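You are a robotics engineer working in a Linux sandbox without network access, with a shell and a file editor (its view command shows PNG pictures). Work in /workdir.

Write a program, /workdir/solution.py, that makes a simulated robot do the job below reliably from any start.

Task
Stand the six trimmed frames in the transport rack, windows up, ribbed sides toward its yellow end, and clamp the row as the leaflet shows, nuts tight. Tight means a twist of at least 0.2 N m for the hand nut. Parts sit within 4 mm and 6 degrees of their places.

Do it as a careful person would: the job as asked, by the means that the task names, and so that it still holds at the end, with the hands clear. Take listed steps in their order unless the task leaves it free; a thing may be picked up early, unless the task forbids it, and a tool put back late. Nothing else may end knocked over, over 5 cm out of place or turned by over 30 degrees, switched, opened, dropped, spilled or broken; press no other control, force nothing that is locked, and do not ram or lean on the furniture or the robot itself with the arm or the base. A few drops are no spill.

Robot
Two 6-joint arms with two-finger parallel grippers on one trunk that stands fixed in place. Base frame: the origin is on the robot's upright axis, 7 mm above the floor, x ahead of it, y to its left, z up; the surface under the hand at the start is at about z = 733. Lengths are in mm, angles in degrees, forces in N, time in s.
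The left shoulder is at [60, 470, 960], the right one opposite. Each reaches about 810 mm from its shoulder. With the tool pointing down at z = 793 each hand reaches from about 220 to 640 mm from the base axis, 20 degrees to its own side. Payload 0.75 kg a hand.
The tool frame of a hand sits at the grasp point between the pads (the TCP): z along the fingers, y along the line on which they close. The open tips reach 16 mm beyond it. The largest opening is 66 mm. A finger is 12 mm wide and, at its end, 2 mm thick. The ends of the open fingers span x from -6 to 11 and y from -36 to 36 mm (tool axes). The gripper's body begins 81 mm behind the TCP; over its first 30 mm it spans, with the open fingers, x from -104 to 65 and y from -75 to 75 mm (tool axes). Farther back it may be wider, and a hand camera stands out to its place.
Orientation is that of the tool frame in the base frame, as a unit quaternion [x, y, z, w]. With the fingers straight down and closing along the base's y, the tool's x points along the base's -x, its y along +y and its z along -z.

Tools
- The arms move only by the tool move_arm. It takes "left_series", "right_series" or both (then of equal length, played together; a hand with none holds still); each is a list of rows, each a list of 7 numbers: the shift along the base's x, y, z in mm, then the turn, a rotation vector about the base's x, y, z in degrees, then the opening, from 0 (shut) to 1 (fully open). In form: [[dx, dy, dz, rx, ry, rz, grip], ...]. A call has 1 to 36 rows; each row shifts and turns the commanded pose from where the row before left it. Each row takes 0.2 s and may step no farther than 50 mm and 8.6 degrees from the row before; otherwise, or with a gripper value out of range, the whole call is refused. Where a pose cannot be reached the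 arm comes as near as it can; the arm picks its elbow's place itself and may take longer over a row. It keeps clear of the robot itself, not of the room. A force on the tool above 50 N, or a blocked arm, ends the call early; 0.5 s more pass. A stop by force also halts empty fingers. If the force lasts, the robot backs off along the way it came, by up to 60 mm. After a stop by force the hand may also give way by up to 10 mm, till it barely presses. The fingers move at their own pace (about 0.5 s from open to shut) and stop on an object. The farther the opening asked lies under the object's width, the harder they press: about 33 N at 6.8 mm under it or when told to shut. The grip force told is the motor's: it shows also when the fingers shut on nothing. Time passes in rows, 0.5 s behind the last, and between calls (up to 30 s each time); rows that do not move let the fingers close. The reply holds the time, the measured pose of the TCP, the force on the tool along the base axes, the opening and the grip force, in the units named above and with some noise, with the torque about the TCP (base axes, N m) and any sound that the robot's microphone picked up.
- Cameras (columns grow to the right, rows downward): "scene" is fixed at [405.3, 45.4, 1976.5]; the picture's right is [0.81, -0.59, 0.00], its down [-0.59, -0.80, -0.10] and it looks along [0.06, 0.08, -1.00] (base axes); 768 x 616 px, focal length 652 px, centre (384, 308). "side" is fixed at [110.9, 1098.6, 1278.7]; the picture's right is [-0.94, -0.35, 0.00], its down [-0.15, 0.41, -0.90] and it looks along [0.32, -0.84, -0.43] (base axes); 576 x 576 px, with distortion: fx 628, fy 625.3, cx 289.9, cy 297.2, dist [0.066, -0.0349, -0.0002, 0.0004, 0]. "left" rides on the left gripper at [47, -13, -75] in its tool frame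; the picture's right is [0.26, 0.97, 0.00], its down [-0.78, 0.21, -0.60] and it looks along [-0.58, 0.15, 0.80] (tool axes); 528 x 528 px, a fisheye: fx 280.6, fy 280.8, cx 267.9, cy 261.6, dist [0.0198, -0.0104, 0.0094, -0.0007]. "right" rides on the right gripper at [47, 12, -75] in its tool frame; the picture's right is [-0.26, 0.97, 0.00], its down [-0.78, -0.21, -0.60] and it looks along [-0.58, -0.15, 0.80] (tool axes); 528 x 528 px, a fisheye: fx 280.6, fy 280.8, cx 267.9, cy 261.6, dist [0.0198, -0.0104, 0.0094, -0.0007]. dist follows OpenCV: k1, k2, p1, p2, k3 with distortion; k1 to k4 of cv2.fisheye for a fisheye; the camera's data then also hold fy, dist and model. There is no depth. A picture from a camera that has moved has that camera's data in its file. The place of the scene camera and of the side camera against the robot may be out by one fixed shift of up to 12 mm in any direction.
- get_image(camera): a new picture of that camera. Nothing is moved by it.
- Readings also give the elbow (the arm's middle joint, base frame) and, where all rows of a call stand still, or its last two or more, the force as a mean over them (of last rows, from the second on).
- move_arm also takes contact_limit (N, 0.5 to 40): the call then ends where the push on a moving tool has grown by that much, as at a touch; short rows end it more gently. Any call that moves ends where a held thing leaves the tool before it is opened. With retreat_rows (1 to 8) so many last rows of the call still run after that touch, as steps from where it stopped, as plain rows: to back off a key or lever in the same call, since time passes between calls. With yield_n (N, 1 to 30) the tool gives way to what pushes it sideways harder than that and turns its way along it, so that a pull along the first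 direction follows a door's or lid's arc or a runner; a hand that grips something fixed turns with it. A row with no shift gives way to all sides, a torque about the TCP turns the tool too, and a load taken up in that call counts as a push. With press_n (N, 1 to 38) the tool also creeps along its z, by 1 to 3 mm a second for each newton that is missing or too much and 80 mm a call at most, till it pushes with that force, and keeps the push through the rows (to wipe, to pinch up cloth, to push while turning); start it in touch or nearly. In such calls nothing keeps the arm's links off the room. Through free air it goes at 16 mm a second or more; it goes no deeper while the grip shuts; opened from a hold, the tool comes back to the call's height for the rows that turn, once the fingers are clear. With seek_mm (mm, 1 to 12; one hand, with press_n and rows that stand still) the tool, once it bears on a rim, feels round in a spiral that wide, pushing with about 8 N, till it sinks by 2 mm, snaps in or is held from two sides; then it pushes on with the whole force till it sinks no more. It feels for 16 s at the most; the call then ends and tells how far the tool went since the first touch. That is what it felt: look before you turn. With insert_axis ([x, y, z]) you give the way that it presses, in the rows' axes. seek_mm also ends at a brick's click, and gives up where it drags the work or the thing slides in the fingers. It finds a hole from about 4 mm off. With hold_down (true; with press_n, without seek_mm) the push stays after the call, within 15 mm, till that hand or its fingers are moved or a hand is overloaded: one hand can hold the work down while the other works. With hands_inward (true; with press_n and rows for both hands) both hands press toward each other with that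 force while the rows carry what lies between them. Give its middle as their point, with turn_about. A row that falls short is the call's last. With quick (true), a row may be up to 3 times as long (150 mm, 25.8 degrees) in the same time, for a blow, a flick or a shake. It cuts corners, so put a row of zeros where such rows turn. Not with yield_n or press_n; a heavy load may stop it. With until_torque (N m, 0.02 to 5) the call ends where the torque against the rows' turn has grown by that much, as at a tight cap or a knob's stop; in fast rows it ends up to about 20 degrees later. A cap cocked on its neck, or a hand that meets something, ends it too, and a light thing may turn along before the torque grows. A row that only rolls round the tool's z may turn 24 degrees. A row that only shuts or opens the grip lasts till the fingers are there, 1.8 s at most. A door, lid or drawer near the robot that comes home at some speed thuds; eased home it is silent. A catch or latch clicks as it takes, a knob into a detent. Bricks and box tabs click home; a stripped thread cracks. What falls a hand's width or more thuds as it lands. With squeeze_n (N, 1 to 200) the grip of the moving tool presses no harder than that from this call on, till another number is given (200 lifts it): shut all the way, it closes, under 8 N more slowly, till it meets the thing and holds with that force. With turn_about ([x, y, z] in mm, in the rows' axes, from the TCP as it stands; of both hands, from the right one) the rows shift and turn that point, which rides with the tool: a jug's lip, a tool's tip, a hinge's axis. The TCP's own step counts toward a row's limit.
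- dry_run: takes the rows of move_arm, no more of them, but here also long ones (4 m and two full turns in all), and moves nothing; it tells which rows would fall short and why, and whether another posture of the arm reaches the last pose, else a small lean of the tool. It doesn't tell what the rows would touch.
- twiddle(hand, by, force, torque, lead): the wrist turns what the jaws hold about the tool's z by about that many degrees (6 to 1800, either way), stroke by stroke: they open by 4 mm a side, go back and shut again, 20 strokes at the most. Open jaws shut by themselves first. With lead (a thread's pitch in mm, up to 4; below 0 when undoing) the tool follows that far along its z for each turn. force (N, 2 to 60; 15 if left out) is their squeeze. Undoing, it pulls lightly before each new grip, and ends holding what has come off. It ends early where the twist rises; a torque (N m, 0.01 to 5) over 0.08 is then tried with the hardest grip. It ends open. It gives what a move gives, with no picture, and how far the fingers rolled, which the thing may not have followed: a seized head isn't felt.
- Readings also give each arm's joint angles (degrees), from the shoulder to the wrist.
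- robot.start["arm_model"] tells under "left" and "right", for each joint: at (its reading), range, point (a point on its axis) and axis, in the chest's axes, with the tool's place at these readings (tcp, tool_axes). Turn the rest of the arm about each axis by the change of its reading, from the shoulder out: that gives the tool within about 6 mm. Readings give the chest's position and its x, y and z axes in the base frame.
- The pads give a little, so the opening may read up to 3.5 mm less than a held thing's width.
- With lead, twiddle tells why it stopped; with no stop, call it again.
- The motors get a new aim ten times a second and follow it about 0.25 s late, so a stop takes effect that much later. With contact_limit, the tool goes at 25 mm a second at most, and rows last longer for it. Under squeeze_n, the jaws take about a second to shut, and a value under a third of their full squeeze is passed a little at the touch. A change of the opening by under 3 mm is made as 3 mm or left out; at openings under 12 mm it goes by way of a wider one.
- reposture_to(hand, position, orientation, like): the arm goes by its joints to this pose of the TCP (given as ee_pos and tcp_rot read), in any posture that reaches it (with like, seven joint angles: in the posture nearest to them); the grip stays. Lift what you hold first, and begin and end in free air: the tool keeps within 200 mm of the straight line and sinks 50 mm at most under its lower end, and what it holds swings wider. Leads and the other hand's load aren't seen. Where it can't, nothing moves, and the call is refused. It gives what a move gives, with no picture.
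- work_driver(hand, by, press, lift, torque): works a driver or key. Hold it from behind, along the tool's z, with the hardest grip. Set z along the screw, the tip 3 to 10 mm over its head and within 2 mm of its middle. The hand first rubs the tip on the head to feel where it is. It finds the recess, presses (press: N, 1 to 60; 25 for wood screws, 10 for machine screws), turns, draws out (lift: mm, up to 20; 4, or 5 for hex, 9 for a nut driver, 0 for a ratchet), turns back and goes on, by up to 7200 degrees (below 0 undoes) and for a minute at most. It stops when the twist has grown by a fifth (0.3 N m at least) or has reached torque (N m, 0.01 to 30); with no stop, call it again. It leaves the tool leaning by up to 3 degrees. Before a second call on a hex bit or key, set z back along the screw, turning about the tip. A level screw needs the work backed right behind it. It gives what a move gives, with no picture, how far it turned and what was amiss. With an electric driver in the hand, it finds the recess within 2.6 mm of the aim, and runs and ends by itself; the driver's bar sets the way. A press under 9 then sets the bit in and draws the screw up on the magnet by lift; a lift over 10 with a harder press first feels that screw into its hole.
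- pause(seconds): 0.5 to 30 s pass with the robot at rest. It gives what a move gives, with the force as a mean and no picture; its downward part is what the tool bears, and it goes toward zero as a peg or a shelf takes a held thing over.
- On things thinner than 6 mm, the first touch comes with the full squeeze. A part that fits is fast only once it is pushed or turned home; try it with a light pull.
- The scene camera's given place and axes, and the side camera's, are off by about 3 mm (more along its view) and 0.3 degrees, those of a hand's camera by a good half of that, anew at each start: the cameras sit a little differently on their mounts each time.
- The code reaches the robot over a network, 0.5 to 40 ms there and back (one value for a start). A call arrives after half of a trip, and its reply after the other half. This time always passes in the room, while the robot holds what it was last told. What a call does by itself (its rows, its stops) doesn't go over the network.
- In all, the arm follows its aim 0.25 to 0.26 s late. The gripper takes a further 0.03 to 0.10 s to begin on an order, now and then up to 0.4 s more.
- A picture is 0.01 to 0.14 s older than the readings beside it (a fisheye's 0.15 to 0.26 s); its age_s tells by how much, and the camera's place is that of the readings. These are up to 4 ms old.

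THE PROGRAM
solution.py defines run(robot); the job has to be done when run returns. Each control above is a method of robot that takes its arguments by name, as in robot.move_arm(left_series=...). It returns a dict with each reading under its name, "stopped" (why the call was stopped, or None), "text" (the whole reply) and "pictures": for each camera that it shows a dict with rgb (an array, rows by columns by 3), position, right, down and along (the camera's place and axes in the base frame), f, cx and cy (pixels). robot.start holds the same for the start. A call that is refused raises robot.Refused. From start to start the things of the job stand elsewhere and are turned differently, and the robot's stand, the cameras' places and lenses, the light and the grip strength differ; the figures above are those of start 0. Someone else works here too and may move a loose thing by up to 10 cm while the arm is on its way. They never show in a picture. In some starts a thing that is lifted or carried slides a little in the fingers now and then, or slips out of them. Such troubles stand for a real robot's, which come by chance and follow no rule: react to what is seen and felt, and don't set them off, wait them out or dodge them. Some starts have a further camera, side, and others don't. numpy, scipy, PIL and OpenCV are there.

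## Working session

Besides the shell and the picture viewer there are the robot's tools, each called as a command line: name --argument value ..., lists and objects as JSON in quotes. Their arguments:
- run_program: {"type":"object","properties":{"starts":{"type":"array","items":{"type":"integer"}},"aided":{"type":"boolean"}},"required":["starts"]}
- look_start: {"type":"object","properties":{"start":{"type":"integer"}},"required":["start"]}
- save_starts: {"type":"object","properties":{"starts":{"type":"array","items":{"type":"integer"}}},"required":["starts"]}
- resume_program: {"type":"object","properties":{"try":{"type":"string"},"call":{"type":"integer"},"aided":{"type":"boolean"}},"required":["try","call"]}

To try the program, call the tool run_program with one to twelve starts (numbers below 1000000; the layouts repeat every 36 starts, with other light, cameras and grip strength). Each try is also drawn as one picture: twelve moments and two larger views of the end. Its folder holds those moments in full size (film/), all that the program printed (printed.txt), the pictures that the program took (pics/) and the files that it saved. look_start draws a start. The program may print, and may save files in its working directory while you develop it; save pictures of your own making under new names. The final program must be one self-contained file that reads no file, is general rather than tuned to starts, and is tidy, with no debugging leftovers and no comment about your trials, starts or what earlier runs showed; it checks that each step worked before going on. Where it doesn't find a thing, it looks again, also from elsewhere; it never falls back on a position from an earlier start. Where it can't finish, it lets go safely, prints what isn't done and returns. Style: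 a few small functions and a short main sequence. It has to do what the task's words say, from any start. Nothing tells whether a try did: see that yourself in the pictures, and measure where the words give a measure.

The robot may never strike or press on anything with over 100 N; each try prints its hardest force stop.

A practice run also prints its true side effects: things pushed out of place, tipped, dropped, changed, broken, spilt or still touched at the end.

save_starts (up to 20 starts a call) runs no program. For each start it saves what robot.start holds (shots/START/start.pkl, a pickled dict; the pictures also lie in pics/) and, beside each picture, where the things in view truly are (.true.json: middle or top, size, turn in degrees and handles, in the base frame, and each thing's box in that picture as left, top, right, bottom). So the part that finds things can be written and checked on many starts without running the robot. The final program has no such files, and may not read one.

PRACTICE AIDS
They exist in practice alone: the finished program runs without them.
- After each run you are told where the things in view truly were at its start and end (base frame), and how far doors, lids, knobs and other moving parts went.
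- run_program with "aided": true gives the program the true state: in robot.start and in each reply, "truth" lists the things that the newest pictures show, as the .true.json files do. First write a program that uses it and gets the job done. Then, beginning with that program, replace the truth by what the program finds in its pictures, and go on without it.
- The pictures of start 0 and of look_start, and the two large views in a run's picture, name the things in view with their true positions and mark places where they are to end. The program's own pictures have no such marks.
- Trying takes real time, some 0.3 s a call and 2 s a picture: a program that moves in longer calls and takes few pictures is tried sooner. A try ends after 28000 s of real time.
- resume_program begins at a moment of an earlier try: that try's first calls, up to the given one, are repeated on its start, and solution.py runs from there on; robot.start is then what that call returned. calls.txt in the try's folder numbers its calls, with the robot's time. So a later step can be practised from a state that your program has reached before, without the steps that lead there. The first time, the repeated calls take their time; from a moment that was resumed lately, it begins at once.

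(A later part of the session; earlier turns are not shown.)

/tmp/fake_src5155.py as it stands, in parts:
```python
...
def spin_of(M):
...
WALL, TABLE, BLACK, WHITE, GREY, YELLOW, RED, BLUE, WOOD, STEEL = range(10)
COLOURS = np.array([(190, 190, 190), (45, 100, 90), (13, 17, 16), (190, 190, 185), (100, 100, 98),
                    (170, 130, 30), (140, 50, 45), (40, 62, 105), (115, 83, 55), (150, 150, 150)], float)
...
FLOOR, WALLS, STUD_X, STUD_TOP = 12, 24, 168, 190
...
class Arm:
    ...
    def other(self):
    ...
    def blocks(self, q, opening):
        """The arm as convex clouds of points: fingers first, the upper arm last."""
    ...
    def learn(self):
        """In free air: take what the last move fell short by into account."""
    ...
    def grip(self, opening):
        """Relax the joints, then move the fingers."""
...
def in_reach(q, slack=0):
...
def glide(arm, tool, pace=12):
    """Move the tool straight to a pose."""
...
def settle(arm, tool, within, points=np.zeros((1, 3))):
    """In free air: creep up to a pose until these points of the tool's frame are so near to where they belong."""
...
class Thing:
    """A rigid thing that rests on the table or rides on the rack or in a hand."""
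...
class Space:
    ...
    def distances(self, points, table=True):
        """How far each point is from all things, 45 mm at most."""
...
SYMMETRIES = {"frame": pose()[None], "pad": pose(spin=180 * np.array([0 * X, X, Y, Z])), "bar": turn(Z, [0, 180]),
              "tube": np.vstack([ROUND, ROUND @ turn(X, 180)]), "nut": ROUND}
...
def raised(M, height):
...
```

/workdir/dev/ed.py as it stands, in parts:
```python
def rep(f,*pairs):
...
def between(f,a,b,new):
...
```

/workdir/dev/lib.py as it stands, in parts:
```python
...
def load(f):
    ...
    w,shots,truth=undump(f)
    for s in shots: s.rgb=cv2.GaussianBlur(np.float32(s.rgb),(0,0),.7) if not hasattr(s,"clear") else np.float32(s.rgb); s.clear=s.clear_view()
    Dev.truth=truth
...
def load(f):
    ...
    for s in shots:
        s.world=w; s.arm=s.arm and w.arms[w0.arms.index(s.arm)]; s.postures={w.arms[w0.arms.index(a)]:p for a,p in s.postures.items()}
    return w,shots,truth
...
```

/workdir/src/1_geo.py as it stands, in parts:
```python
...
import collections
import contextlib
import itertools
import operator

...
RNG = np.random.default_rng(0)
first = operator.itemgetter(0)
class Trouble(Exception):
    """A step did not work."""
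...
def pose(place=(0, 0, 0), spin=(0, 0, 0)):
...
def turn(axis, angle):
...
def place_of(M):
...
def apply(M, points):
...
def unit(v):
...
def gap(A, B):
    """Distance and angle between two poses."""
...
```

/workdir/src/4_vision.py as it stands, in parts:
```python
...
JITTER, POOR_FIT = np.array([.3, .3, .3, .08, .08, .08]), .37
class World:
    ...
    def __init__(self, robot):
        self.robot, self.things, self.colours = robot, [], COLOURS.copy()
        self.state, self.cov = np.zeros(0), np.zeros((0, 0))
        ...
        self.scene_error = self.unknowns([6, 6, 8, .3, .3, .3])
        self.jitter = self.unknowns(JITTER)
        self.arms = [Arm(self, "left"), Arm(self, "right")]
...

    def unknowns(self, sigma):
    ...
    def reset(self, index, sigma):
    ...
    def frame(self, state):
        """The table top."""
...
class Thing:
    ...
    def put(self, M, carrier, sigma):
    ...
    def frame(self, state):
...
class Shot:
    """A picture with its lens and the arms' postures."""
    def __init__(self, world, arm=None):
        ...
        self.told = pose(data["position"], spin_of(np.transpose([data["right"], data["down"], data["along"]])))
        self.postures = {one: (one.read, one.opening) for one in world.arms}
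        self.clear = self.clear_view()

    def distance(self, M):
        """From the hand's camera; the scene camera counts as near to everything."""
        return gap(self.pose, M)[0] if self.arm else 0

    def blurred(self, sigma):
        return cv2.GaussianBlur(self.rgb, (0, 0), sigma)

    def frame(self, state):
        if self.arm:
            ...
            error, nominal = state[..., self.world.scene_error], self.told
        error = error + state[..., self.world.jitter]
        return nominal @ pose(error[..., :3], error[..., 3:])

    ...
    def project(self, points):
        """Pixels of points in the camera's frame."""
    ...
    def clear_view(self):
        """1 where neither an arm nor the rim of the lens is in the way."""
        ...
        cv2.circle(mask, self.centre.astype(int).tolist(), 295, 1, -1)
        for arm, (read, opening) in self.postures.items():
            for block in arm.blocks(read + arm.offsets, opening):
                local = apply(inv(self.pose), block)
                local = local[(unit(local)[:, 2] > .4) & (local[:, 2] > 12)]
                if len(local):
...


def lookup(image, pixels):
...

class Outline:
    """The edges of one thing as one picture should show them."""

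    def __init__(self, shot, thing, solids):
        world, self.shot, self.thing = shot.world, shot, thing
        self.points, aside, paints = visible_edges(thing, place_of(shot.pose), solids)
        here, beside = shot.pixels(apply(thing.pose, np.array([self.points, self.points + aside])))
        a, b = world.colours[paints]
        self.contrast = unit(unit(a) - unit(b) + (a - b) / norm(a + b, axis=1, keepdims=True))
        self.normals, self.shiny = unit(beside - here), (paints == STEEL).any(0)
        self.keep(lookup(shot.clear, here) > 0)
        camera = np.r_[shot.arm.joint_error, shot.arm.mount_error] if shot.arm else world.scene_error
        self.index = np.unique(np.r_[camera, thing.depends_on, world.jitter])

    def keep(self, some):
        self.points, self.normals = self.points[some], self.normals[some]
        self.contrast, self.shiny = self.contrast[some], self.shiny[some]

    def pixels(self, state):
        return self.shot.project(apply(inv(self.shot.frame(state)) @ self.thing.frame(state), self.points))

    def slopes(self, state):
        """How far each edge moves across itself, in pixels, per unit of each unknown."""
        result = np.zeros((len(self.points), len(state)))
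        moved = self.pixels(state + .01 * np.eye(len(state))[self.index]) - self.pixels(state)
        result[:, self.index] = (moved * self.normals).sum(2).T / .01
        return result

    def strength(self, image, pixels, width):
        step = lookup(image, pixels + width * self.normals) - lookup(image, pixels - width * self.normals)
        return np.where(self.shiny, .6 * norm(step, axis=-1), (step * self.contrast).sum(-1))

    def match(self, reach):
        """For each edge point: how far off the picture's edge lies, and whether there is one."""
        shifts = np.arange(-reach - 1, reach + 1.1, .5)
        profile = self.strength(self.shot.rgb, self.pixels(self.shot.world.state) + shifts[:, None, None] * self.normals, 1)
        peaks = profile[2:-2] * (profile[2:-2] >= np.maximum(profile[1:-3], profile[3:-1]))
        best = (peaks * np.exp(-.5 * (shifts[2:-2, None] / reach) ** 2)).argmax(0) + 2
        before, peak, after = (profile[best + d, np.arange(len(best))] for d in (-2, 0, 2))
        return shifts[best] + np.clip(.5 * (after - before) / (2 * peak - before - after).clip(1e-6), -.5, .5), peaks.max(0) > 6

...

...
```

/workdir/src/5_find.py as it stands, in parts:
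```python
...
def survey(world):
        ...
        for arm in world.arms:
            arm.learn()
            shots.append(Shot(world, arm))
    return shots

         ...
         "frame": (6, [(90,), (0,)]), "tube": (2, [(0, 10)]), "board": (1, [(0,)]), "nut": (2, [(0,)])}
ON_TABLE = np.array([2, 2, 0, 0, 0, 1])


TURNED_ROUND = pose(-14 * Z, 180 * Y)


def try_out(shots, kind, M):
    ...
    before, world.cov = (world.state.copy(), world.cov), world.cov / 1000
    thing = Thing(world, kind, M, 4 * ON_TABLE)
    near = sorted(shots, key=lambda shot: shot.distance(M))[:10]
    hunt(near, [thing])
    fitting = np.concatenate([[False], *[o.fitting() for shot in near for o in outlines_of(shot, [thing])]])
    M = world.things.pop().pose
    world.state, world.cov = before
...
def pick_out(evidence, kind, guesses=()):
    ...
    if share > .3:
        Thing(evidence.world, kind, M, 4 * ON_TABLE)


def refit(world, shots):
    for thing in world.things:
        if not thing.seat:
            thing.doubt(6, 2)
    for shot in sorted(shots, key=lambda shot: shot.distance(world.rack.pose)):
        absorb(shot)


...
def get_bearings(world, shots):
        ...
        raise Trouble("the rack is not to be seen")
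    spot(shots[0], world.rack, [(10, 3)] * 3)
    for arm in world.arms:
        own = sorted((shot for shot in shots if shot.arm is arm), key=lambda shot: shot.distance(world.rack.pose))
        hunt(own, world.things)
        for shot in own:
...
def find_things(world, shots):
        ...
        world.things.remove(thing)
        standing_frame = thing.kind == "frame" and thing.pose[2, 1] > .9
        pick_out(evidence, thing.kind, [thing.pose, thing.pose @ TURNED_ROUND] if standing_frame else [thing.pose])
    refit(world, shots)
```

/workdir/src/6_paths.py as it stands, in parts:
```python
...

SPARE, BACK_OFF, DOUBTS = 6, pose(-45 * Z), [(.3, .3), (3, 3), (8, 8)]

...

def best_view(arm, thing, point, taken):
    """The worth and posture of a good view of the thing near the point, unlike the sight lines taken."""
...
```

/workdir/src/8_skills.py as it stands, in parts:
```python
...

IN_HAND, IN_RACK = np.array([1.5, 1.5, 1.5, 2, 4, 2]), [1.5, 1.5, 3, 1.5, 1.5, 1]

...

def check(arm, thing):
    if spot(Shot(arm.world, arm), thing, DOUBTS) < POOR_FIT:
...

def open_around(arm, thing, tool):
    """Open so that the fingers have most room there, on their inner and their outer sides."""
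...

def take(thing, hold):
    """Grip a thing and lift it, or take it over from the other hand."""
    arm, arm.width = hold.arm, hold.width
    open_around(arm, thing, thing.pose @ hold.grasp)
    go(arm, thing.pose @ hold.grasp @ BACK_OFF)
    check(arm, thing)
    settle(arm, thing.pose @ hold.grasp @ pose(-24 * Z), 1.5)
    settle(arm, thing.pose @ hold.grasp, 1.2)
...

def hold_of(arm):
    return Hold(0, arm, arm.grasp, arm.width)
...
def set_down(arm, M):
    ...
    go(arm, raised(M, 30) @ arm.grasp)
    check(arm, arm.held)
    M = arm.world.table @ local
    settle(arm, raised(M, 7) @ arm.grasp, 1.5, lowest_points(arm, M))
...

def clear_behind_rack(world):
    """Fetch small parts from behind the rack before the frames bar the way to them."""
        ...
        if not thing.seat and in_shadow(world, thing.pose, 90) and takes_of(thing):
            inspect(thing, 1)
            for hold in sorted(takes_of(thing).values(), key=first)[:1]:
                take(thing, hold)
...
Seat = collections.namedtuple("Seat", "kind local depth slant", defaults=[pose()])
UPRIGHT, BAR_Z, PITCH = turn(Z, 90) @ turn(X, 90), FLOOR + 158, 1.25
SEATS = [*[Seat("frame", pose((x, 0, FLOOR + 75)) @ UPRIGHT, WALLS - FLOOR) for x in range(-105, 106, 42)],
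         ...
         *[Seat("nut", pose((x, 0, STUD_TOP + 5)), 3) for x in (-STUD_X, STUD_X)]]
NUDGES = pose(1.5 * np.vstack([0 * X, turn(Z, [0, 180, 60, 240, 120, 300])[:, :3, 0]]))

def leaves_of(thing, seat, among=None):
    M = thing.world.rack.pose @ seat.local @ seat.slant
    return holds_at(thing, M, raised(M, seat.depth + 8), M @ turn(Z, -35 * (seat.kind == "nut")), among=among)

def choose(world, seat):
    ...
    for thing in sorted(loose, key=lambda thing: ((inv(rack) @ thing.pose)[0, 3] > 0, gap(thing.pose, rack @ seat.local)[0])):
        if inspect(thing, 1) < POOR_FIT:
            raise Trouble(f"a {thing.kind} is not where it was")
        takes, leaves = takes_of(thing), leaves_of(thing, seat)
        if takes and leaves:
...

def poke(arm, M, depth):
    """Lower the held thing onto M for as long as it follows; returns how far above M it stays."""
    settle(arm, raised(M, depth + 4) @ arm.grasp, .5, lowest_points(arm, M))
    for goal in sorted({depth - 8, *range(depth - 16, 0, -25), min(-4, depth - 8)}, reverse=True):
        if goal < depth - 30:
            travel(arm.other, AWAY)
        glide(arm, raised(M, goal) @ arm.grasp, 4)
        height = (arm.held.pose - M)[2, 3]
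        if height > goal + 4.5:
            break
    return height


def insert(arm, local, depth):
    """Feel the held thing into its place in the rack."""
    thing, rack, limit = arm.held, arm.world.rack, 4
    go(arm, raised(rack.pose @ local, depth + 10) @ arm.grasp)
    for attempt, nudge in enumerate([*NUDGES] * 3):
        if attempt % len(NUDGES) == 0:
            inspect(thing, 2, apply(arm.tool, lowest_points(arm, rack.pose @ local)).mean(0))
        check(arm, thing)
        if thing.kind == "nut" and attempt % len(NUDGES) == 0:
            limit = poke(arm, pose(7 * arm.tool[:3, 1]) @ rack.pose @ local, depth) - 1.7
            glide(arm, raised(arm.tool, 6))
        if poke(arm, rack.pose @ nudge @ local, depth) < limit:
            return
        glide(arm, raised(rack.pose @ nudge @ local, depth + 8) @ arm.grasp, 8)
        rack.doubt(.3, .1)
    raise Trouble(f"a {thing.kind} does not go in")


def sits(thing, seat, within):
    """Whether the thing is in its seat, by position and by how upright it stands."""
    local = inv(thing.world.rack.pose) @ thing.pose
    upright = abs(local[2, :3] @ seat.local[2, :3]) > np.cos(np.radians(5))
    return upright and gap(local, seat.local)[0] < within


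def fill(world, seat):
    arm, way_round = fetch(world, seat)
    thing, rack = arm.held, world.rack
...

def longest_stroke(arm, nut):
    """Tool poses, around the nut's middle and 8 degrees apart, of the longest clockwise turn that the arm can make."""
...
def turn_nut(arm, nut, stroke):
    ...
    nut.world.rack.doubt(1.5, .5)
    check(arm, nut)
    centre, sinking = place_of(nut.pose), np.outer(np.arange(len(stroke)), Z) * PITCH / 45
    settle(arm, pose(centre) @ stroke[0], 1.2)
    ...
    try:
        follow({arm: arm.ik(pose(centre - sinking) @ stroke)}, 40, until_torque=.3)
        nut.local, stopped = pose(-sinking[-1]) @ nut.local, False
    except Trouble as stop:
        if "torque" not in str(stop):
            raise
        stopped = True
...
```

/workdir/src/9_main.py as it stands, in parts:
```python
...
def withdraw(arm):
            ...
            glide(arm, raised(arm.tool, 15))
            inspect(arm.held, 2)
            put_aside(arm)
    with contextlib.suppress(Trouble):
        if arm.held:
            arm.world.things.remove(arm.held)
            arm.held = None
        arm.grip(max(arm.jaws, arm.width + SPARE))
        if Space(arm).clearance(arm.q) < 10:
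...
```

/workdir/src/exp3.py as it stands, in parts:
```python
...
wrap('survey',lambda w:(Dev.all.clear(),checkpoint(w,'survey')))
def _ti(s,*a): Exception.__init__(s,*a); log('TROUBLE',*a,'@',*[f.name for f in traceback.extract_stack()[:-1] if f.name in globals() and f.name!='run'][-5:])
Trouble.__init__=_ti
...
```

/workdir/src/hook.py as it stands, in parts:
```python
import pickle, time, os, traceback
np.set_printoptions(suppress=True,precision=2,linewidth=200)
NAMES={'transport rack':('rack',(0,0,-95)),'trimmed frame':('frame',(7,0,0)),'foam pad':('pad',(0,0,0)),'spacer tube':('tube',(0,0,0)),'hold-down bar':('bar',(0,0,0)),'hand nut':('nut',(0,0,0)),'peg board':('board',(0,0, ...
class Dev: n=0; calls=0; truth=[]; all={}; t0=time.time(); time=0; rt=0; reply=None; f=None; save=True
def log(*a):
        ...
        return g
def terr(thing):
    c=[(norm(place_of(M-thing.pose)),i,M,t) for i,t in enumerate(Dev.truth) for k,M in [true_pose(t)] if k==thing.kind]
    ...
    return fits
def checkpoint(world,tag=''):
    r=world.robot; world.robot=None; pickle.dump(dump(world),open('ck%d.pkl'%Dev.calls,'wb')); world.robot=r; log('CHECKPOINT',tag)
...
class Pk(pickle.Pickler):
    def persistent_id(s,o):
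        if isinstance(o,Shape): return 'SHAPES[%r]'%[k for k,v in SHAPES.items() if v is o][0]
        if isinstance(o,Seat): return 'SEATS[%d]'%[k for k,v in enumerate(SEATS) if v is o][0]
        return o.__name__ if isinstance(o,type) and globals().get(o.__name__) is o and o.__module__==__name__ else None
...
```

View /tmp/m.png

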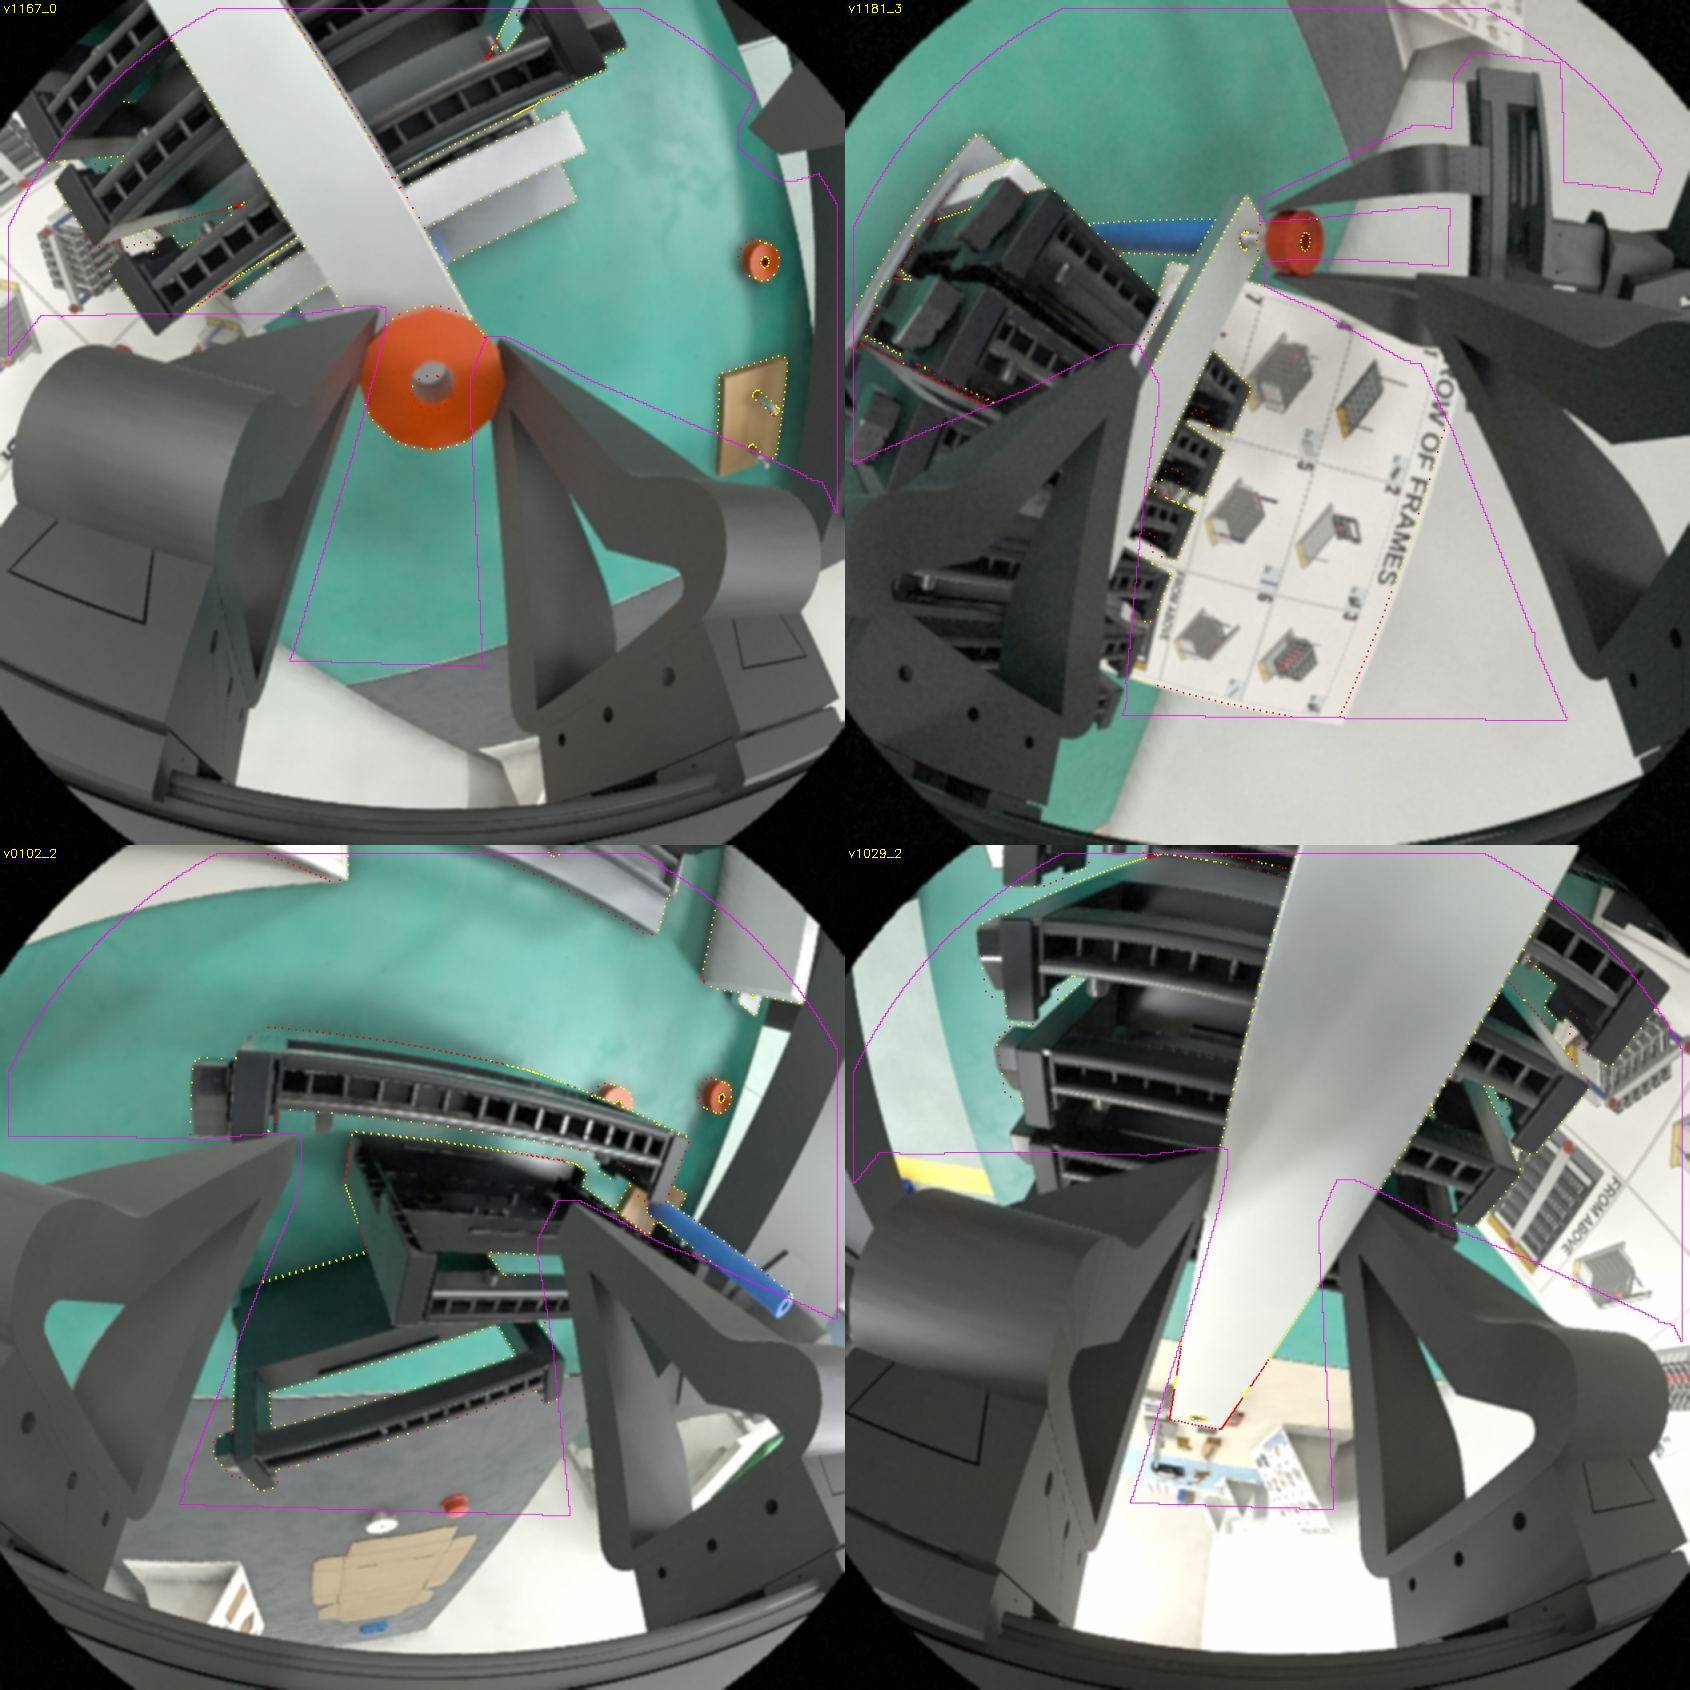

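```bash
cd /workdir; cp -r src bak/src3; cd src; PYTHONPATH=../dev python3 - <<'EOF'
from ed import *
rep('1_geo.py','import contextlib\n','import contextlib\nimport copy\n')
rep('4_vision.py','self.jitter = self.unknowns(JITTER)','self.jitters = [self.unknowns(JITTER) for _ in range(3)]',
'''        self.postures = {one: (one.read, one.opening) for one in world.arms}
        self.clear = self.clear_view()
''','''        self.postures = {one: (one.read, one.opening) for one in world.arms}
        self.jitter, world.last_shot[arm] = world.jitters[0], self
        self.clear = self.clear_view()

    def imagined(self, q):
        """What this hand's camera would take in from another posture."""
        view, arm = copy.copy(self), self.arm
        view.postures = {arm: (q - arm.offsets, 66), arm.other: (arm.other.read, arm.other.opening)}
        view.clear = view.clear_view()
        return view
''','self.robot, self.things, self.colours = robot, [], COLOURS.copy()','self.robot, self.things, self.colours, self.last_shot = robot, [], COLOURS.copy(), {}',
'state[..., self.world.jitter]','state[..., self.jitter]',
'''        for arm, (read, opening) in self.postures.items():
            for block in arm.blocks(read + arm.offsets, opening):
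                local = apply(inv(self.pose), block)
''','''        to_camera = inv(self.pose)
        for arm, (read, opening) in self.postures.items():
            for block in arm.blocks(read + arm.offsets, opening):
                local = apply(to_camera, block)
''')
between('4_vision.py','class Outline',None,'''class Outline:
    """The edges of one thing as one picture should show them; near edges are measured in larger pixels."""

    def __init__(self, shot, thing, solids):
        world, eye, self.shot, self.thing = shot.world, place_of(shot.pose), shot, thing
        self.points, aside, paints = visible_edges(thing, eye, solids)
        places = apply(thing.pose, np.array([self.points, self.points + aside]))
        (here, beside), (a, b) = shot.pixels(places), world.colours[paints]
        self.contrast = unit(unit(a) - unit(b) + (a - b) / norm(a + b, axis=1, keepdims=True))
        self.normals = unit(beside - here) * (180 / norm(places[0] - eye, axis=1, keepdims=True)).clip(1, 3)
        self.shiny = (paints == STEEL).any(0)
        seen = np.flatnonzero((lookup(shot.clear, here) > 0) & (norm(a - b, axis=1) > 30))
        self.keep(np.sort(seen[np.unique(np.c_[here // 4, self.normals > 0][seen], axis=0, return_index=True)[1]]))
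        camera = np.r_[shot.arm.joint_error, shot.arm.mount_error] if shot.arm else world.scene_error
        self.index = np.unique(np.r_[camera, thing.depends_on, shot.jitter])
        self.trust = 1 / (.5 + len(self.points) / 120)

    def keep(self, some):
        self.points, self.normals = self.points[some], self.normals[some]
        self.contrast, self.shiny = self.contrast[some], self.shiny[some]

    def pixels(self, state):
        return self.shot.project(apply(inv(self.shot.frame(state)) @ self.thing.frame(state), self.points))

    def slopes(self, state):
        """How far each edge moves across itself, in pixels, per unit of each unknown."""
        result = np.zeros((len(self.points), len(state)))
        moved = self.pixels(state + .01 * np.eye(len(state))[self.index]) - self.pixels(state)
        result[:, self.index] = ((moved * self.normals).sum(2) / (self.normals ** 2).sum(1)).T / .01
        return result

    def strength(self, image, pixels, width):
        step = lookup(image, pixels + width * self.normals) - lookup(image, pixels - width * self.normals)
        return np.where(self.shiny, .6 * norm(step, axis=-1), (step * self.contrast).sum(-1))

    def match(self, reach):
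        """For each edge point: how far off the picture's edge lies, and whether there is one."""
        shifts = np.arange(-reach - 1, reach + 1.1, .5)
        profile = self.strength(self.shot.rgb, self.pixels(self.shot.world.state) + shifts[:, None, None] * self.normals, 1)
        peaks = profile[2:-2] * (profile[2:-2] >= np.maximum(profile[1:-3], profile[3:-1]))
        best = (peaks * np.exp(-.5 * (shifts[2:-2, None] / reach) ** 2)).argmax(0) + 2
        before, peak, after = (profile[best + d, np.arange(len(best))] for d in (-2, 0, 2))
        return shifts[best] + np.clip(.5 * (after - before) / (2 * peak - before - after).clip(1e-6), -.5, .5), peaks.max(0) > 6

    def fitting(self):
        miss, found = self.match(4)
        return found & (abs(miss) < 1.3)


def outlines_of(shots, things):
    solids = shots[0].world.solids()
    outlines = (Outline(shot, thing, solids) for shot in shots for thing in things)
    return [outline for outline in outlines if len(outline.points) >= 8]


def fitting_edges(shots, things):
    return np.concatenate([[], *[outline.fitting() for outline in outlines_of(shots, things)]])


def hunt(shots, things):
    """Shift the belief to where the things fit the blurred pictures best, by a narrowing random search."""
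    world, outlines = shots[0].world, outlines_of(shots, things)
    if not outlines:
        return
    total, (variances, axes) = sum(len(o.points) for o in outlines), np.linalg.eigh(world.cov)
    for outline in outlines:
        outline.keep(slice(None, None, 1 + total // 300))
    root, slopes = axes * np.sqrt(variances.clip(0)), np.vstack([o.slopes(world.state) for o in outlines])
    _, sizes, ways = np.linalg.svd(slopes @ root / len(slopes) ** .5, full_matrices=False)
    root, spread = root @ ways[sizes > .2].T, norm(sizes)
    best, scale = np.zeros((1, root.shape[1])), 1.2
    while scale * spread > 1:
        blur, count = np.clip(scale * spread / 3, 1, 6), int(np.clip(250 * scale * spread, 500, 4000))
        draws = np.vstack([best, RNG.choice(best, count) + scale * RNG.normal(size=(count, root.shape[1]))])
        strengths = [o.strength(o.shot.blurred(blur), o.pixels(world.state + draws @ root.T), blur) for o in outlines]
        cost = (.003 + .5 / total) * (draws ** 2).sum(1) - np.tanh(np.hstack(strengths) / 30).mean(1)
        best, scale = draws[np.argsort(cost)[:12]], scale * .55
    world.state = world.state + root @ best[0]


def fit_edges(world, outlines, prior, reach):
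    """One robust Kalman step from the prior; returns the covariance that goes with it."""
    if not outlines:
        world.state = prior
        return world.cov
    slopes = np.vstack([o.slopes(world.state) for o in outlines])
    miss, found = np.hstack([o.match(reach) for o in outlines])
    trust = found * np.concatenate([np.full(len(o.points), o.trust) for o in outlines])
    target, left = miss + slopes @ (world.state - prior), miss
    for _ in range(5):
        weighted = slopes.T * trust / (1 + (3 * left / reach) ** 2)
        cov = np.linalg.solve(np.eye(len(prior)) + world.cov @ (weighted @ slopes), world.cov)
        step = cov @ (weighted @ target)
        left = target - slopes @ step
    world.state = prior + step
    return (cov + cov.T) / 2


def absorb(shots, focus=()):
    """Improve the belief by up to three pictures, after a search for the things in focus."""
    world = shots[0].world
    for shot, jitter in zip(shots, world.jitters):
        shot.jitter = jitter
        world.reset(jitter, JITTER)
    for thing in world.things:
        thing.doubt(.12, .04)
    prior = world.state.copy()
    hunt(shots, focus)
    fit_edges(world, outlines_of(shots, world.things), prior, 5)
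    outlines = outlines_of(shots, world.things)
    for reach in (3, 2, 2):
        cov = fit_edges(world, outlines, prior, reach)
        outlines = [outline for outline in outlines if outline.fitting().mean() > POOR_FIT]
    world.cov = cov


def spot(shots, thing, doubts):
    """Absorb pictures, starting over with the next doubt about the thing until it fits; returns the fit, 0 to 1."""
    world, results = thing.world, []
    before, group = (world.state, world.cov), [one for one in world.things if thing in (one, one.carrier)]
    for attempt, doubt in enumerate(doubts):
        world.state, world.cov = map(np.copy, before)
        thing.doubt(*doubt)
        absorb(shots, group)
        fit = np.mean([.5, *fitting_edges(shots, group)])
        results.append((fit - .1 * attempt, fit, world.state, world.cov))
        if fit > .7:
            break
    _, fit, *after = max(results, key=first)
    world.state, world.cov = after if fit > POOR_FIT else before
    return fit
''')
rep('5_find.py','''    fitting = np.concatenate([[False], *[o.fitting() for shot in near for o in outlines_of(shot, [thing])]])
''','''    fitting = fitting_edges(near, [thing])
''','''    for shot in sorted(shots, key=lambda shot: shot.distance(world.rack.pose)):
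        absorb(shot)
''','''    for shot in nearest(shots, world.rack.pose):
        absorb([shot])
''','''    near = sorted(shots, key=lambda shot: shot.distance(M))[:10]
''','''    near = nearest(shots, M)[:10]
''','''ON_TABLE = np.array([2, 2, 0, 0, 0, 1])


TURNED_ROUND = pose(-14 * Z, 180 * Y)
''','''ON_TABLE, TURNED_ROUND = np.array([2, 2, 0, 0, 0, 1]), pose(-14 * Z, 180 * Y)


def nearest(shots, M):
    return sorted(shots, key=lambda shot: shot.distance(M))


def lookalikes(thing):
    """A standing frame has much the same outline when it faces the other way."""
    return [thing.pose] + [thing.pose @ TURNED_ROUND] * int(thing.kind == "frame" and thing.pose[2, 1] > .9)
''','spot(shots[0], world.rack, [(10, 3)] * 3)','spot(shots[:1], world.rack, [(10, 3)] * 3)',
'''        own = sorted((shot for shot in shots if shot.arm is arm), key=lambda shot: shot.distance(world.rack.pose))
''','''        own = [shot for shot in nearest(shots, world.rack.pose) if shot.arm is arm]
''','            absorb(shot)\n','            absorb([shot])\n',
'''        standing_frame = thing.kind == "frame" and thing.pose[2, 1] > .9
        pick_out(evidence, thing.kind, [thing.pose, thing.pose @ TURNED_ROUND] if standing_frame else [thing.pose])
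''','''        pick_out(evidence, thing.kind, lookalikes(thing))
''','''    refit(world, shots)
''' if False else '''lookalikes(thing))
    refit(world, shots)
''','''lookalikes(thing))
    refit(world, shots)


''')
rep('6_paths.py','[(.3, .3), (3, 3), (8, 8)]','[(1, 1), (4, 4), (10, 10)]')
between('6_paths.py','def best_view',None,'''def knowledge(view, thing):
    """The information that a view gives about the thing's pose."""
    outline = Outline(view, thing, thing.world.solids())
    slopes = outline.slopes(thing.world.state)[:, thing.error] * thing.freedom
    return slopes.T @ slopes * outline.trust


def viewpoints(arm, point):
    """Some free postures that look at the point, near ones first."""
    sights = unit(RNG.normal(size=(3000, 3)) + .4 * Z)
    distance = RNG.uniform(150, 480, len(sights))
    postures, space = aimed(arm, point + sights * distance[:, None], point), Space(arm)
    effort = distance + norm(postures - arm.q, axis=1) / 3 - 70 * RNG.gumbel(size=len(sights))
    usable = in_reach(postures) & (sights[:, 2] > .1)
    return itertools.islice((q for q in postures[usable][np.argsort(effort[usable])] if space.clearance(q, 66) > 25), 14)


def pictures_of(thing, point=None):
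    """Two pictures by free hands that together tell most about the thing, and one by the hand that holds it."""
    world = thing.world
    point = apply(thing.pose, thing.shape.corners).mean(0) if point is None else point
    shots = [Shot(world, arm) for arm in world.arms if arm.held]
    for _ in range(2):
        known = sum((knowledge(shot, thing) for shot in shots if not shot.arm.held), 2 * np.eye(6))
        views = [(np.linalg.slogdet(known + knowledge(world.last_shot[arm].imagined(q), thing))[1] - norm(q - arm.q) / 200, arm, q)
                 for arm in world.arms if not arm.held for q in [arm.q, *viewpoints(arm, point)]]
        _, arm, q = max(views, key=first)
        travel(arm, q)
        arm.grip(66)
        shots.append(Shot(world, arm))
    return shots


def confirm(shots, *things):
    for thing in things:
        if spot(shots, thing, DOUBTS) < .45:
            raise Trouble(f"a {thing.kind} is not where it should be")


def glance(arm, thing):
    """Whether the thing is where it should be, as seen by this hand from where it is."""
    return spot([Shot(arm.world, arm)], thing, [(.3, .3)]) > .55


''')
between('8_skills.py','def check(','def open_around','')
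rep('8_skills.py','''def take(thing, hold):
    """Grip a thing and lift it, or take it over from the other hand."""
    arm, arm.width = hold.arm, hold.width
    open_around(arm, thing, thing.pose @ hold.grasp)
    go(arm, thing.pose @ hold.grasp @ BACK_OFF)
    check(arm, thing)
''','''def approach(thing, hold):
    open_around(hold.arm, thing, thing.pose @ hold.grasp)
    go(hold.arm, thing.pose @ hold.grasp @ BACK_OFF)
    return glance(hold.arm, thing)


def take(thing, hold):
    """Grip a thing and lift it, or take it over from the other hand."""
    arm, arm.width = hold.arm, hold.width
    if not approach(thing, hold):
        confirm(pictures_of(thing), thing)
        approach(thing, hold)
''','''        arm.learn()
    check(arm, thing)
''','''        arm.learn()
    glance(arm, thing)
''','''    check(arm, arm.held)
''','''    if not glance(arm, arm.held):
        confirm(pictures_of(arm.held), arm.held)
''','            inspect(thing, 1)\n','            examine(thing)\n',
'''def clear_behind_rack(''','''def examine(thing):
    """Take a close look at a loose thing."""
    world, shots = thing.world, pictures_of(thing)
    world.things.remove(thing)
    found = [try_out(shots, thing.kind, M) for M in lookalikes(thing)]
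    world.things.append(thing)
    thing.put(max(found, key=first)[2], world, ON_TABLE)
    confirm(shots, thing)


def clear_behind_rack(''',
'''        if inspect(thing, 1) < POOR_FIT:
            raise Trouble(f"a {thing.kind} is not where it was")
''','''        examine(thing)
''')
between('8_skills.py','def poke(','def longest_stroke','''def poke(arm, M, depth):
    """Lower the held thing onto M for as long as it follows; returns how far above M it stays."""
    settle(arm, raised(M, depth + 4) @ arm.grasp, .5, lowest_points(arm, M))
    for goal in [goal for goal in (depth - 8, depth - 16, *range(depth - 24, 0, -25)) if goal > 0] + [-4.5]:
        if goal < depth - 30:
            travel(arm.other, AWAY)
        glide(arm, raised(M, goal) @ arm.grasp, 4)
        height = (arm.held.pose - M)[2, 3]
        if height > goal + 4.5:
            break
    return height


def thread_takes(arm):
    """Give the nut a first turn on its stud and try it with a light pull."""
    glide(arm, raised(arm.held.pose, -5) @ pose(spin=-FIRST_TURN * arm.held.pose[2, :3]) @ arm.grasp, 30)
    start = arm.tool
    glide(arm, raised(start, 9), 4)
    return (arm.tool - start)[2, 3] < 5.5


def insert(arm, local, depth):
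    """Feel the held thing into its place in the rack."""
    thing, rack = arm.held, arm.world.rack
    go(arm, raised(rack.pose @ local, depth + 10) @ arm.grasp)
    for nudge in [*NUDGES] * 2:
        confirm(pictures_of(thing, apply(arm.tool, lowest_points(arm, rack.pose @ local)).mean(0)), thing, rack)
        if poke(arm, rack.pose @ nudge @ local, depth) < 4 and (thing.kind != "nut" or thread_takes(arm)):
            return
        glide(arm, raised(rack.pose @ nudge @ local, depth + 10) @ arm.grasp, 8)
    raise Trouble(f"a {thing.kind} does not go in")


def sits(thing, seat):
    """Whether the thing is in its seat, by position and by how upright it stands."""
    confirm(pictures_of(thing), thing.world.rack, thing)
    local = inv(thing.world.rack.pose) @ thing.pose
    upright = abs(local[2, :3] @ seat.local[2, :3]) > np.cos(np.radians(5))
    return upright and gap(local, seat.local)[0] < (10 if thing.kind == "tube" else 4)


def fill(world, seat):
    arm, way_round = fetch(world, seat)
    thing, rack = arm.held, world.rack
    insert(arm, seat.local @ seat.slant @ way_round, seat.depth)
    let_go(arm, rack.pose @ seat.local @ way_round, rack, IN_RACK)
    if not any(sits(thing, seat) for _ in range(3)):
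        raise Trouble(f"a {seat.kind} does not sit in its place")
    thing.seat = seat


''')
rep('8_skills.py','UPRIGHT, BAR_Z, PITCH = turn(Z, 90) @ turn(X, 90), FLOOR + 158, 1.25','UPRIGHT, BAR_Z, PITCH, FIRST_TURN = turn(Z, 90) @ turn(X, 90), FLOOR + 158, 1.25, 45',
'turn(Z, -35 * (seat.kind == "nut"))','turn(Z, -FIRST_TURN * (seat.kind == "nut"))',
'NUDGES = pose(1.5 * np.vstack([0 * X, turn(Z, [0, 180, 60, 240, 120, 300])[:, :3, 0]]))','NUDGES = pose(1.2 * np.vstack([0 * X, 0 * X, turn(Z, [0, 180, 60, 240, 120, 300])[:, :3, 0]]))',
'[1.5, 1.5, 3, 1.5, 1.5, 1]','[1, 1, 1, .5, .5, .5]','np.array([1.5, 1.5, 1.5, 2, 4, 2])','[1, 1, 1, 1.5, 2.5, 1.5]',
'''    check(arm, nut)
''','''    glance(arm, nut)
''','''        if "torque" not in str(stop):
''','''        if "torque" not in str(stop) and "left the tool" not in str(stop):
''','until_torque=.3','until_torque=.2')
rep('9_main.py','''            inspect(arm.held, 2)
''','''            spot(pictures_of(arm.held), arm.held, DOUBTS)
''','''        refit(world, shots)
''','''        spot(nearest(shots, world.rack.pose)[:3], world.rack, [(2, 1), (10, 4), (30, 10), (60, 20)])
        refit(world, shots)
''')
EOF
cat ../dev/t6.py; grep -n "examine" -A8 8_skills.py | head -20
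```

```text
exec(open('lib.py').read())
import resource
def errs(w):
    R=[M for k,M in map(true_pose,Dev.truth) if k=='rack'][0]; D=R@inv(w.things[0].pose); o=[]
    for t in w.things[1:]:
        c=[(gap(D@t.pose,M)) for k,M in map(true_pose,Dev.truth) if k==t.kind]
        if c:
            d,a=min(c); a=0 if t.kind in('nut','tube') else a if t.kind in('frame','leaflet') else min(a,180-a)
            o.append('%s%.0f/%.0f'%(t.kind[:2],d,a)+'!!!'*int(d>9 or a>5))
    return ' '.join(o)+' MISSING'*(len(w.things)<16)
for st in eval(sys.argv[1]):
    w,shots,truth=load(st); t0=time.time()
    get_bearings(w,shots); find_things(w,shots)
    print(st,'%.0fs'%(time.time()-t0),resource.getrusage(0).ru_maxrss//1000,errs(w),flush=True)
86:def examine(thing):
87-    """Take a close look at a loose thing."""
88-    world, shots = thing.world, pictures_of(thing)
89-    world.things.remove(thing)
90-    found = [try_out(shots, thing.kind, M) for M in lookalikes(thing)]
91-    world.things.append(thing)
92-    thing.put(max(found, key=first)[2], world, ON_TABLE)
93-    confirm(shots, thing)
94-
--
100:            examine(thing)
101-            for hold in sorted(takes_of(thing).values(), key=first)[:1]:
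102-                take(thing, hold)
103-                put_aside(hold.arm)
104-
105-
106-# ---------------------------------------------------------------- filling the rack
107-
108-Seat = collections.namedtuple("Seat", "kind local depth slant", defaults=[pose()])
--
```

```bash
cd /workdir/src; PYTHONPATH=../dev python3 - <<'EOF'
from ed import *
rep('5_find.py','''def lookalikes(thing):''','''def leeway(M):
    """How a loose thing may differ from a pose: in all ways unless it lies level."""
    return ON_TABLE + (abs(M[2, :3]).max() < 1 - 1e-9)


def lookalikes(thing):''','Thing(world, kind, M, 4 * ON_TABLE)','Thing(world, kind, M, 4 * leeway(M))','Thing(evidence.world, kind, M, 4 * ON_TABLE)','Thing(evidence.world, kind, M, 4 * leeway(M))')
rep('8_skills.py','''    found = [try_out(shots, thing.kind, M) for M in lookalikes(thing)]
    world.things.append(thing)
    thing.put(max(found, key=first)[2], world, ON_TABLE)
''','''    *_, M = max((try_out(shots, thing.kind, M) for M in lookalikes(thing)), key=first)
    world.things.append(thing)
    thing.put(M, world, leeway(M))
''','''def hold_of(arm):''','''def lose(arm):
    """Expect a thing that has left the fingers on whatever lies beneath."""
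    thing, space = arm.held, Space(arm)
    falling = raised(thing.pose, -np.arange(0, 900, 3)[:, None])
    M = next((M for M in falling if space.distances(apply(M, thing.shape.points)).min() < 0), thing.pose)
    thing.put(M, arm.world, leeway(M))
    arm.held = None


def hold_of(arm):''')
rep('9_main.py','''            arm.world.things.remove(arm.held)
            arm.held = None
''','''            lose(arm)
''')
between('hook.py','def terr','def checkpoint','''def rack_truth():
    R=[t for t in Dev.truth if 'rack' in t['name']]
    if R: Dev.rack=R[-1]
    return getattr(Dev,'rack',None)
def terr(thing):
    if not rack_truth(): return None
    R=true_pose(Dev.rack)[1]; D=R@inv(thing.world.rack.pose) if thing.kind!='rack' else pose(); E=D@thing.pose
    c=[(norm(place_of(M-E)),i,M,t) for i,t in enumerate(Dev.truth) for k,M in [true_pose(t)] if k==thing.kind]
    if not c or min(c)[0]>60: return None
    _,_,M,t=min(c); M=min(M@SYMMETRIES.get(thing.kind,pose()[None]),key=lambda M:gap(M,E)[1]); s=spin_of(E@inv(M))
    if thing.kind in('tube','nut'): s=s-M[:3,2]*(s@M[:3,2])
    return np.r_[(place_of(E@inv(pose(NAMES[t['name']][1])))-t['centre'])@R[:3,:3],s@R[:3,:3]].round(1)
def picture(shot):
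    im=cv2.resize((255*(shot.rgb[:,:,::-1]/255)**.7).astype(np.uint8),None,fx=2,fy=2,interpolation=cv2.INTER_CUBIC)
    for o in outlines_of([shot],shot.world.things):
        for p,ok in zip(o.pixels(shot.world.state),o.fitting()):
            x,y=np.round((p+.5)*2-1).astype(int); im[y-1:y+2,x-1:x+2]=(0,255,255) if ok else (255,0,255) if o.thing.kind=='nut' else (0,0,255)
    m=cv2.resize(shot.clear,None,fx=2,fy=2); im[cv2.morphologyEx(m,cv2.MORPH_GRADIENT,np.ones((2,2)))>0]=(255,128,0)
    return im[:1056,:1056] if shot.arm else cv2.resize(im,(1316,1056))
def draw(shots,name): cv2.imwrite(name+'.jpg',np.hstack([picture(s) for s in shots]),[1,88])
_absorb=absorb; _spot=spot
def absorb(shots,focus=()):
    _absorb(shots,focus); Dev.tries+=1
def spot(shots,thing,doubts):
    Dev.n+=1; name='v%04d_%d'%(Dev.calls,Dev.n%10); w=thing.world; b=thing.pose; Dev.tries=0; rack_truth()
    who=[f.name for f in traceback.extract_stack()[:-1] if f.name in('examine','approach','take','insert','sits','set_down','turn_nut','withdraw','look_around')][-1:]
    if Dev.save and Dev.truth:
        r=w.robot; w.robot=None; pickle.dump(dump((w,shots,thing,doubts,Dev.truth,Dev.rack,who)),open(name+'.rec','wb')); w.robot=r
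    fit=_spot(shots,thing,doubts)
    if Dev.save and fit<.6 and not Dev.truth: draw(shots,name)
    log('  ',name,*who,''.join(s.arm.name[0] if s.arm else 's' for s in shots),thing.kind,'%.2f'%fit+'+'*(Dev.tries-1),'moved %.1f %.1f'%gap(b,thing.pose),'err',terr(thing))
    return fit
''')
rep('hook.py','save=True','save=True; tries=0; files={}','''        if isinstance(o,Seat)''','''        if isinstance(o,np.ndarray) and o.size>200000:
            f=os.path.abspath('im%08x.png'%zlib.crc32(o))
            if not os.path.exists(f): cv2.imwrite(f,np.uint8(o.round()))
            return 'cv2.imread(%r,-1).astype(%r)'%(f,str(o.dtype))
        if isinstance(o,Seat)''','import pickle,','import zlib, pickle,')
rep('exp3.py','''def _ti(s,*a): Exception''','''wrap('thread_takes',None,lambda r,a:log('  thread',r,'rise %.1f'%(a.tool-Dev.before)[2,3]))
wrap('glide',lambda a,*k:setattr(Dev,'before',a.tool))
wrap('follow',None,lambda r,p,*a,**k:k and log('  twist',next(iter(p)).torque[2]))
wrap('try_out',None,lambda r,s,k,M:len(s)<4 and k=='frame' and log('   try %.0f %.2f'%r[:2]))
def limit(w):
    Dev.looks=getattr(Dev,'looks',0)+1
    if Dev.looks>int(open('/workdir/dev/looks.txt').read()): raise RuntimeError('too many troubles')
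wrap('look_around',limit)
def _ti(s,*a): Exception''')
rep('../dev/lib.py','''        s.world=w;''','''        s.jitter=w.jitters[0]; s.world=w;''','''for s in shots: s.rgb=''','''for s in shots: s.jitter=w.jitter if hasattr(w,'jitter') else w.jitters[0] if hasattr(w,'jitters') else s.jitter; s.rgb=''')
EOF
echo 4 > ../dev/looks.txt; cd ../dev; (time python3 t6.py "HAVE[::2]") 2>&1 & (python3 t6.py "HAVE[1::2]") 2>&1; wait
```

```text
0 38s 341 le1/1 pa2/1 pa2/0 ba3/0 tu4/0 tu4/0 bo4/0 nu3/0 nu3/0 fr3/1 fr3/0 fr2/1 fr4/0 fr2/1 fr4/1
1 41s 341 le3/1 pa3/0 pa2/0 ba3/0 tu4/0 tu3/0 bo3/0 nu4/0 nu2/0 fr2/0 fr2/0 fr3/1 fr3/0 fr3/0 fr4/0
2 42s 341 le2/1 pa3/1 pa2/0 tu5/0 tu5/0 bo4/1 nu4/0 nu4/0 ba3/0 fr3/0 fr3/1 fr3/0 fr3/0 fr4/0 fr5/0
3 41s 341 le4/1 pa1/0 pa2/0 ba2/0 tu2/0 tu2/0 bo2/0 nu2/0 nu1/0 fr2/0 fr1/0 fr2/0 fr1/0 fr2/0 fr2/0
5 43s 341 le3/1 pa1/0 pa1/0 ba1/0 tu1/0 tu1/0 bo1/0 nu1/0 nu2/0 fr2/0 fr1/1 fr1/0 fr2/0 fr0/0 fr1/0
4 45s 341 le4/2 pa2/0 pa1/0 ba2/0 tu2/0 tu2/0 bo2/1 nu3/0 nu1/0 fr3/0 fr3/1 fr2/1 fr1/0 fr2/0 fr2/0
8 42s 377 pa2/0 pa2/0 ba2/1 tu2/0 tu2/0 bo1/0 nu3/0 nu2/0 fr3/0 fr3/0 fr1/0 fr1/0 fr2/0 fr2/0
6 49s 354 le1/1 pa3/1 pa1/0 ba2/0 tu1/0 tu1/0 bo1/0 nu2/0 nu3/0 fr3/0 fr3/1 fr1/0 fr2/0 fr1/0 fr2/0
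18 33s 377 le2/1 pa1/0 pa1/0 ba1/0 tu2/0 tu2/0 bo2/0 nu1/0 nu3/0 fr3/1 fr2/1 fr1/1 fr2/0 fr2/0 fr3/1
13 33s 358 le4/2 pa1/0 pa1/0 ba1/0 tu1/0 tu2/0 bo2/1 nu2/0 nu2/0 fr1/0 fr1/1 fr2/1 fr2/1 fr1/0 fr2/0
25 33s 390 le2/1 pa2/0 pa1/0 ba3/0 tu2/0 tu2/0 bo2/0 nu3/0 nu3/0 fr3/0 fr2/0 fr2/1 fr2/0 fr2/0 fr2/0
23 39s 364 le3/1 pa2/0 pa2/1 ba2/1 bo5/0 nu4/0 nu6/0 fr3/0 fr3/1 fr6/0 fr5/1 fr3/1 fr4/1 MISSING
31 41s 390 le2/1 pa1/0 pa1/0 bo2/0 nu0/0 nu1/0 ba2/0 fr2/0 fr2/0 fr0/0 fr1/0 fr1/0 fr1/0 MISSING
27 41s 382 le4/1 pa1/1 pa2/1 ba2/1 tu4/0 tu4/0 bo4/0 nu5/0 nu5/0 fr1/0 fr2/0 fr4/1 fr4/0 fr5/1 fr4/0

real	4m49.831s
user	4m43.763s
sys	0m2.780s
```

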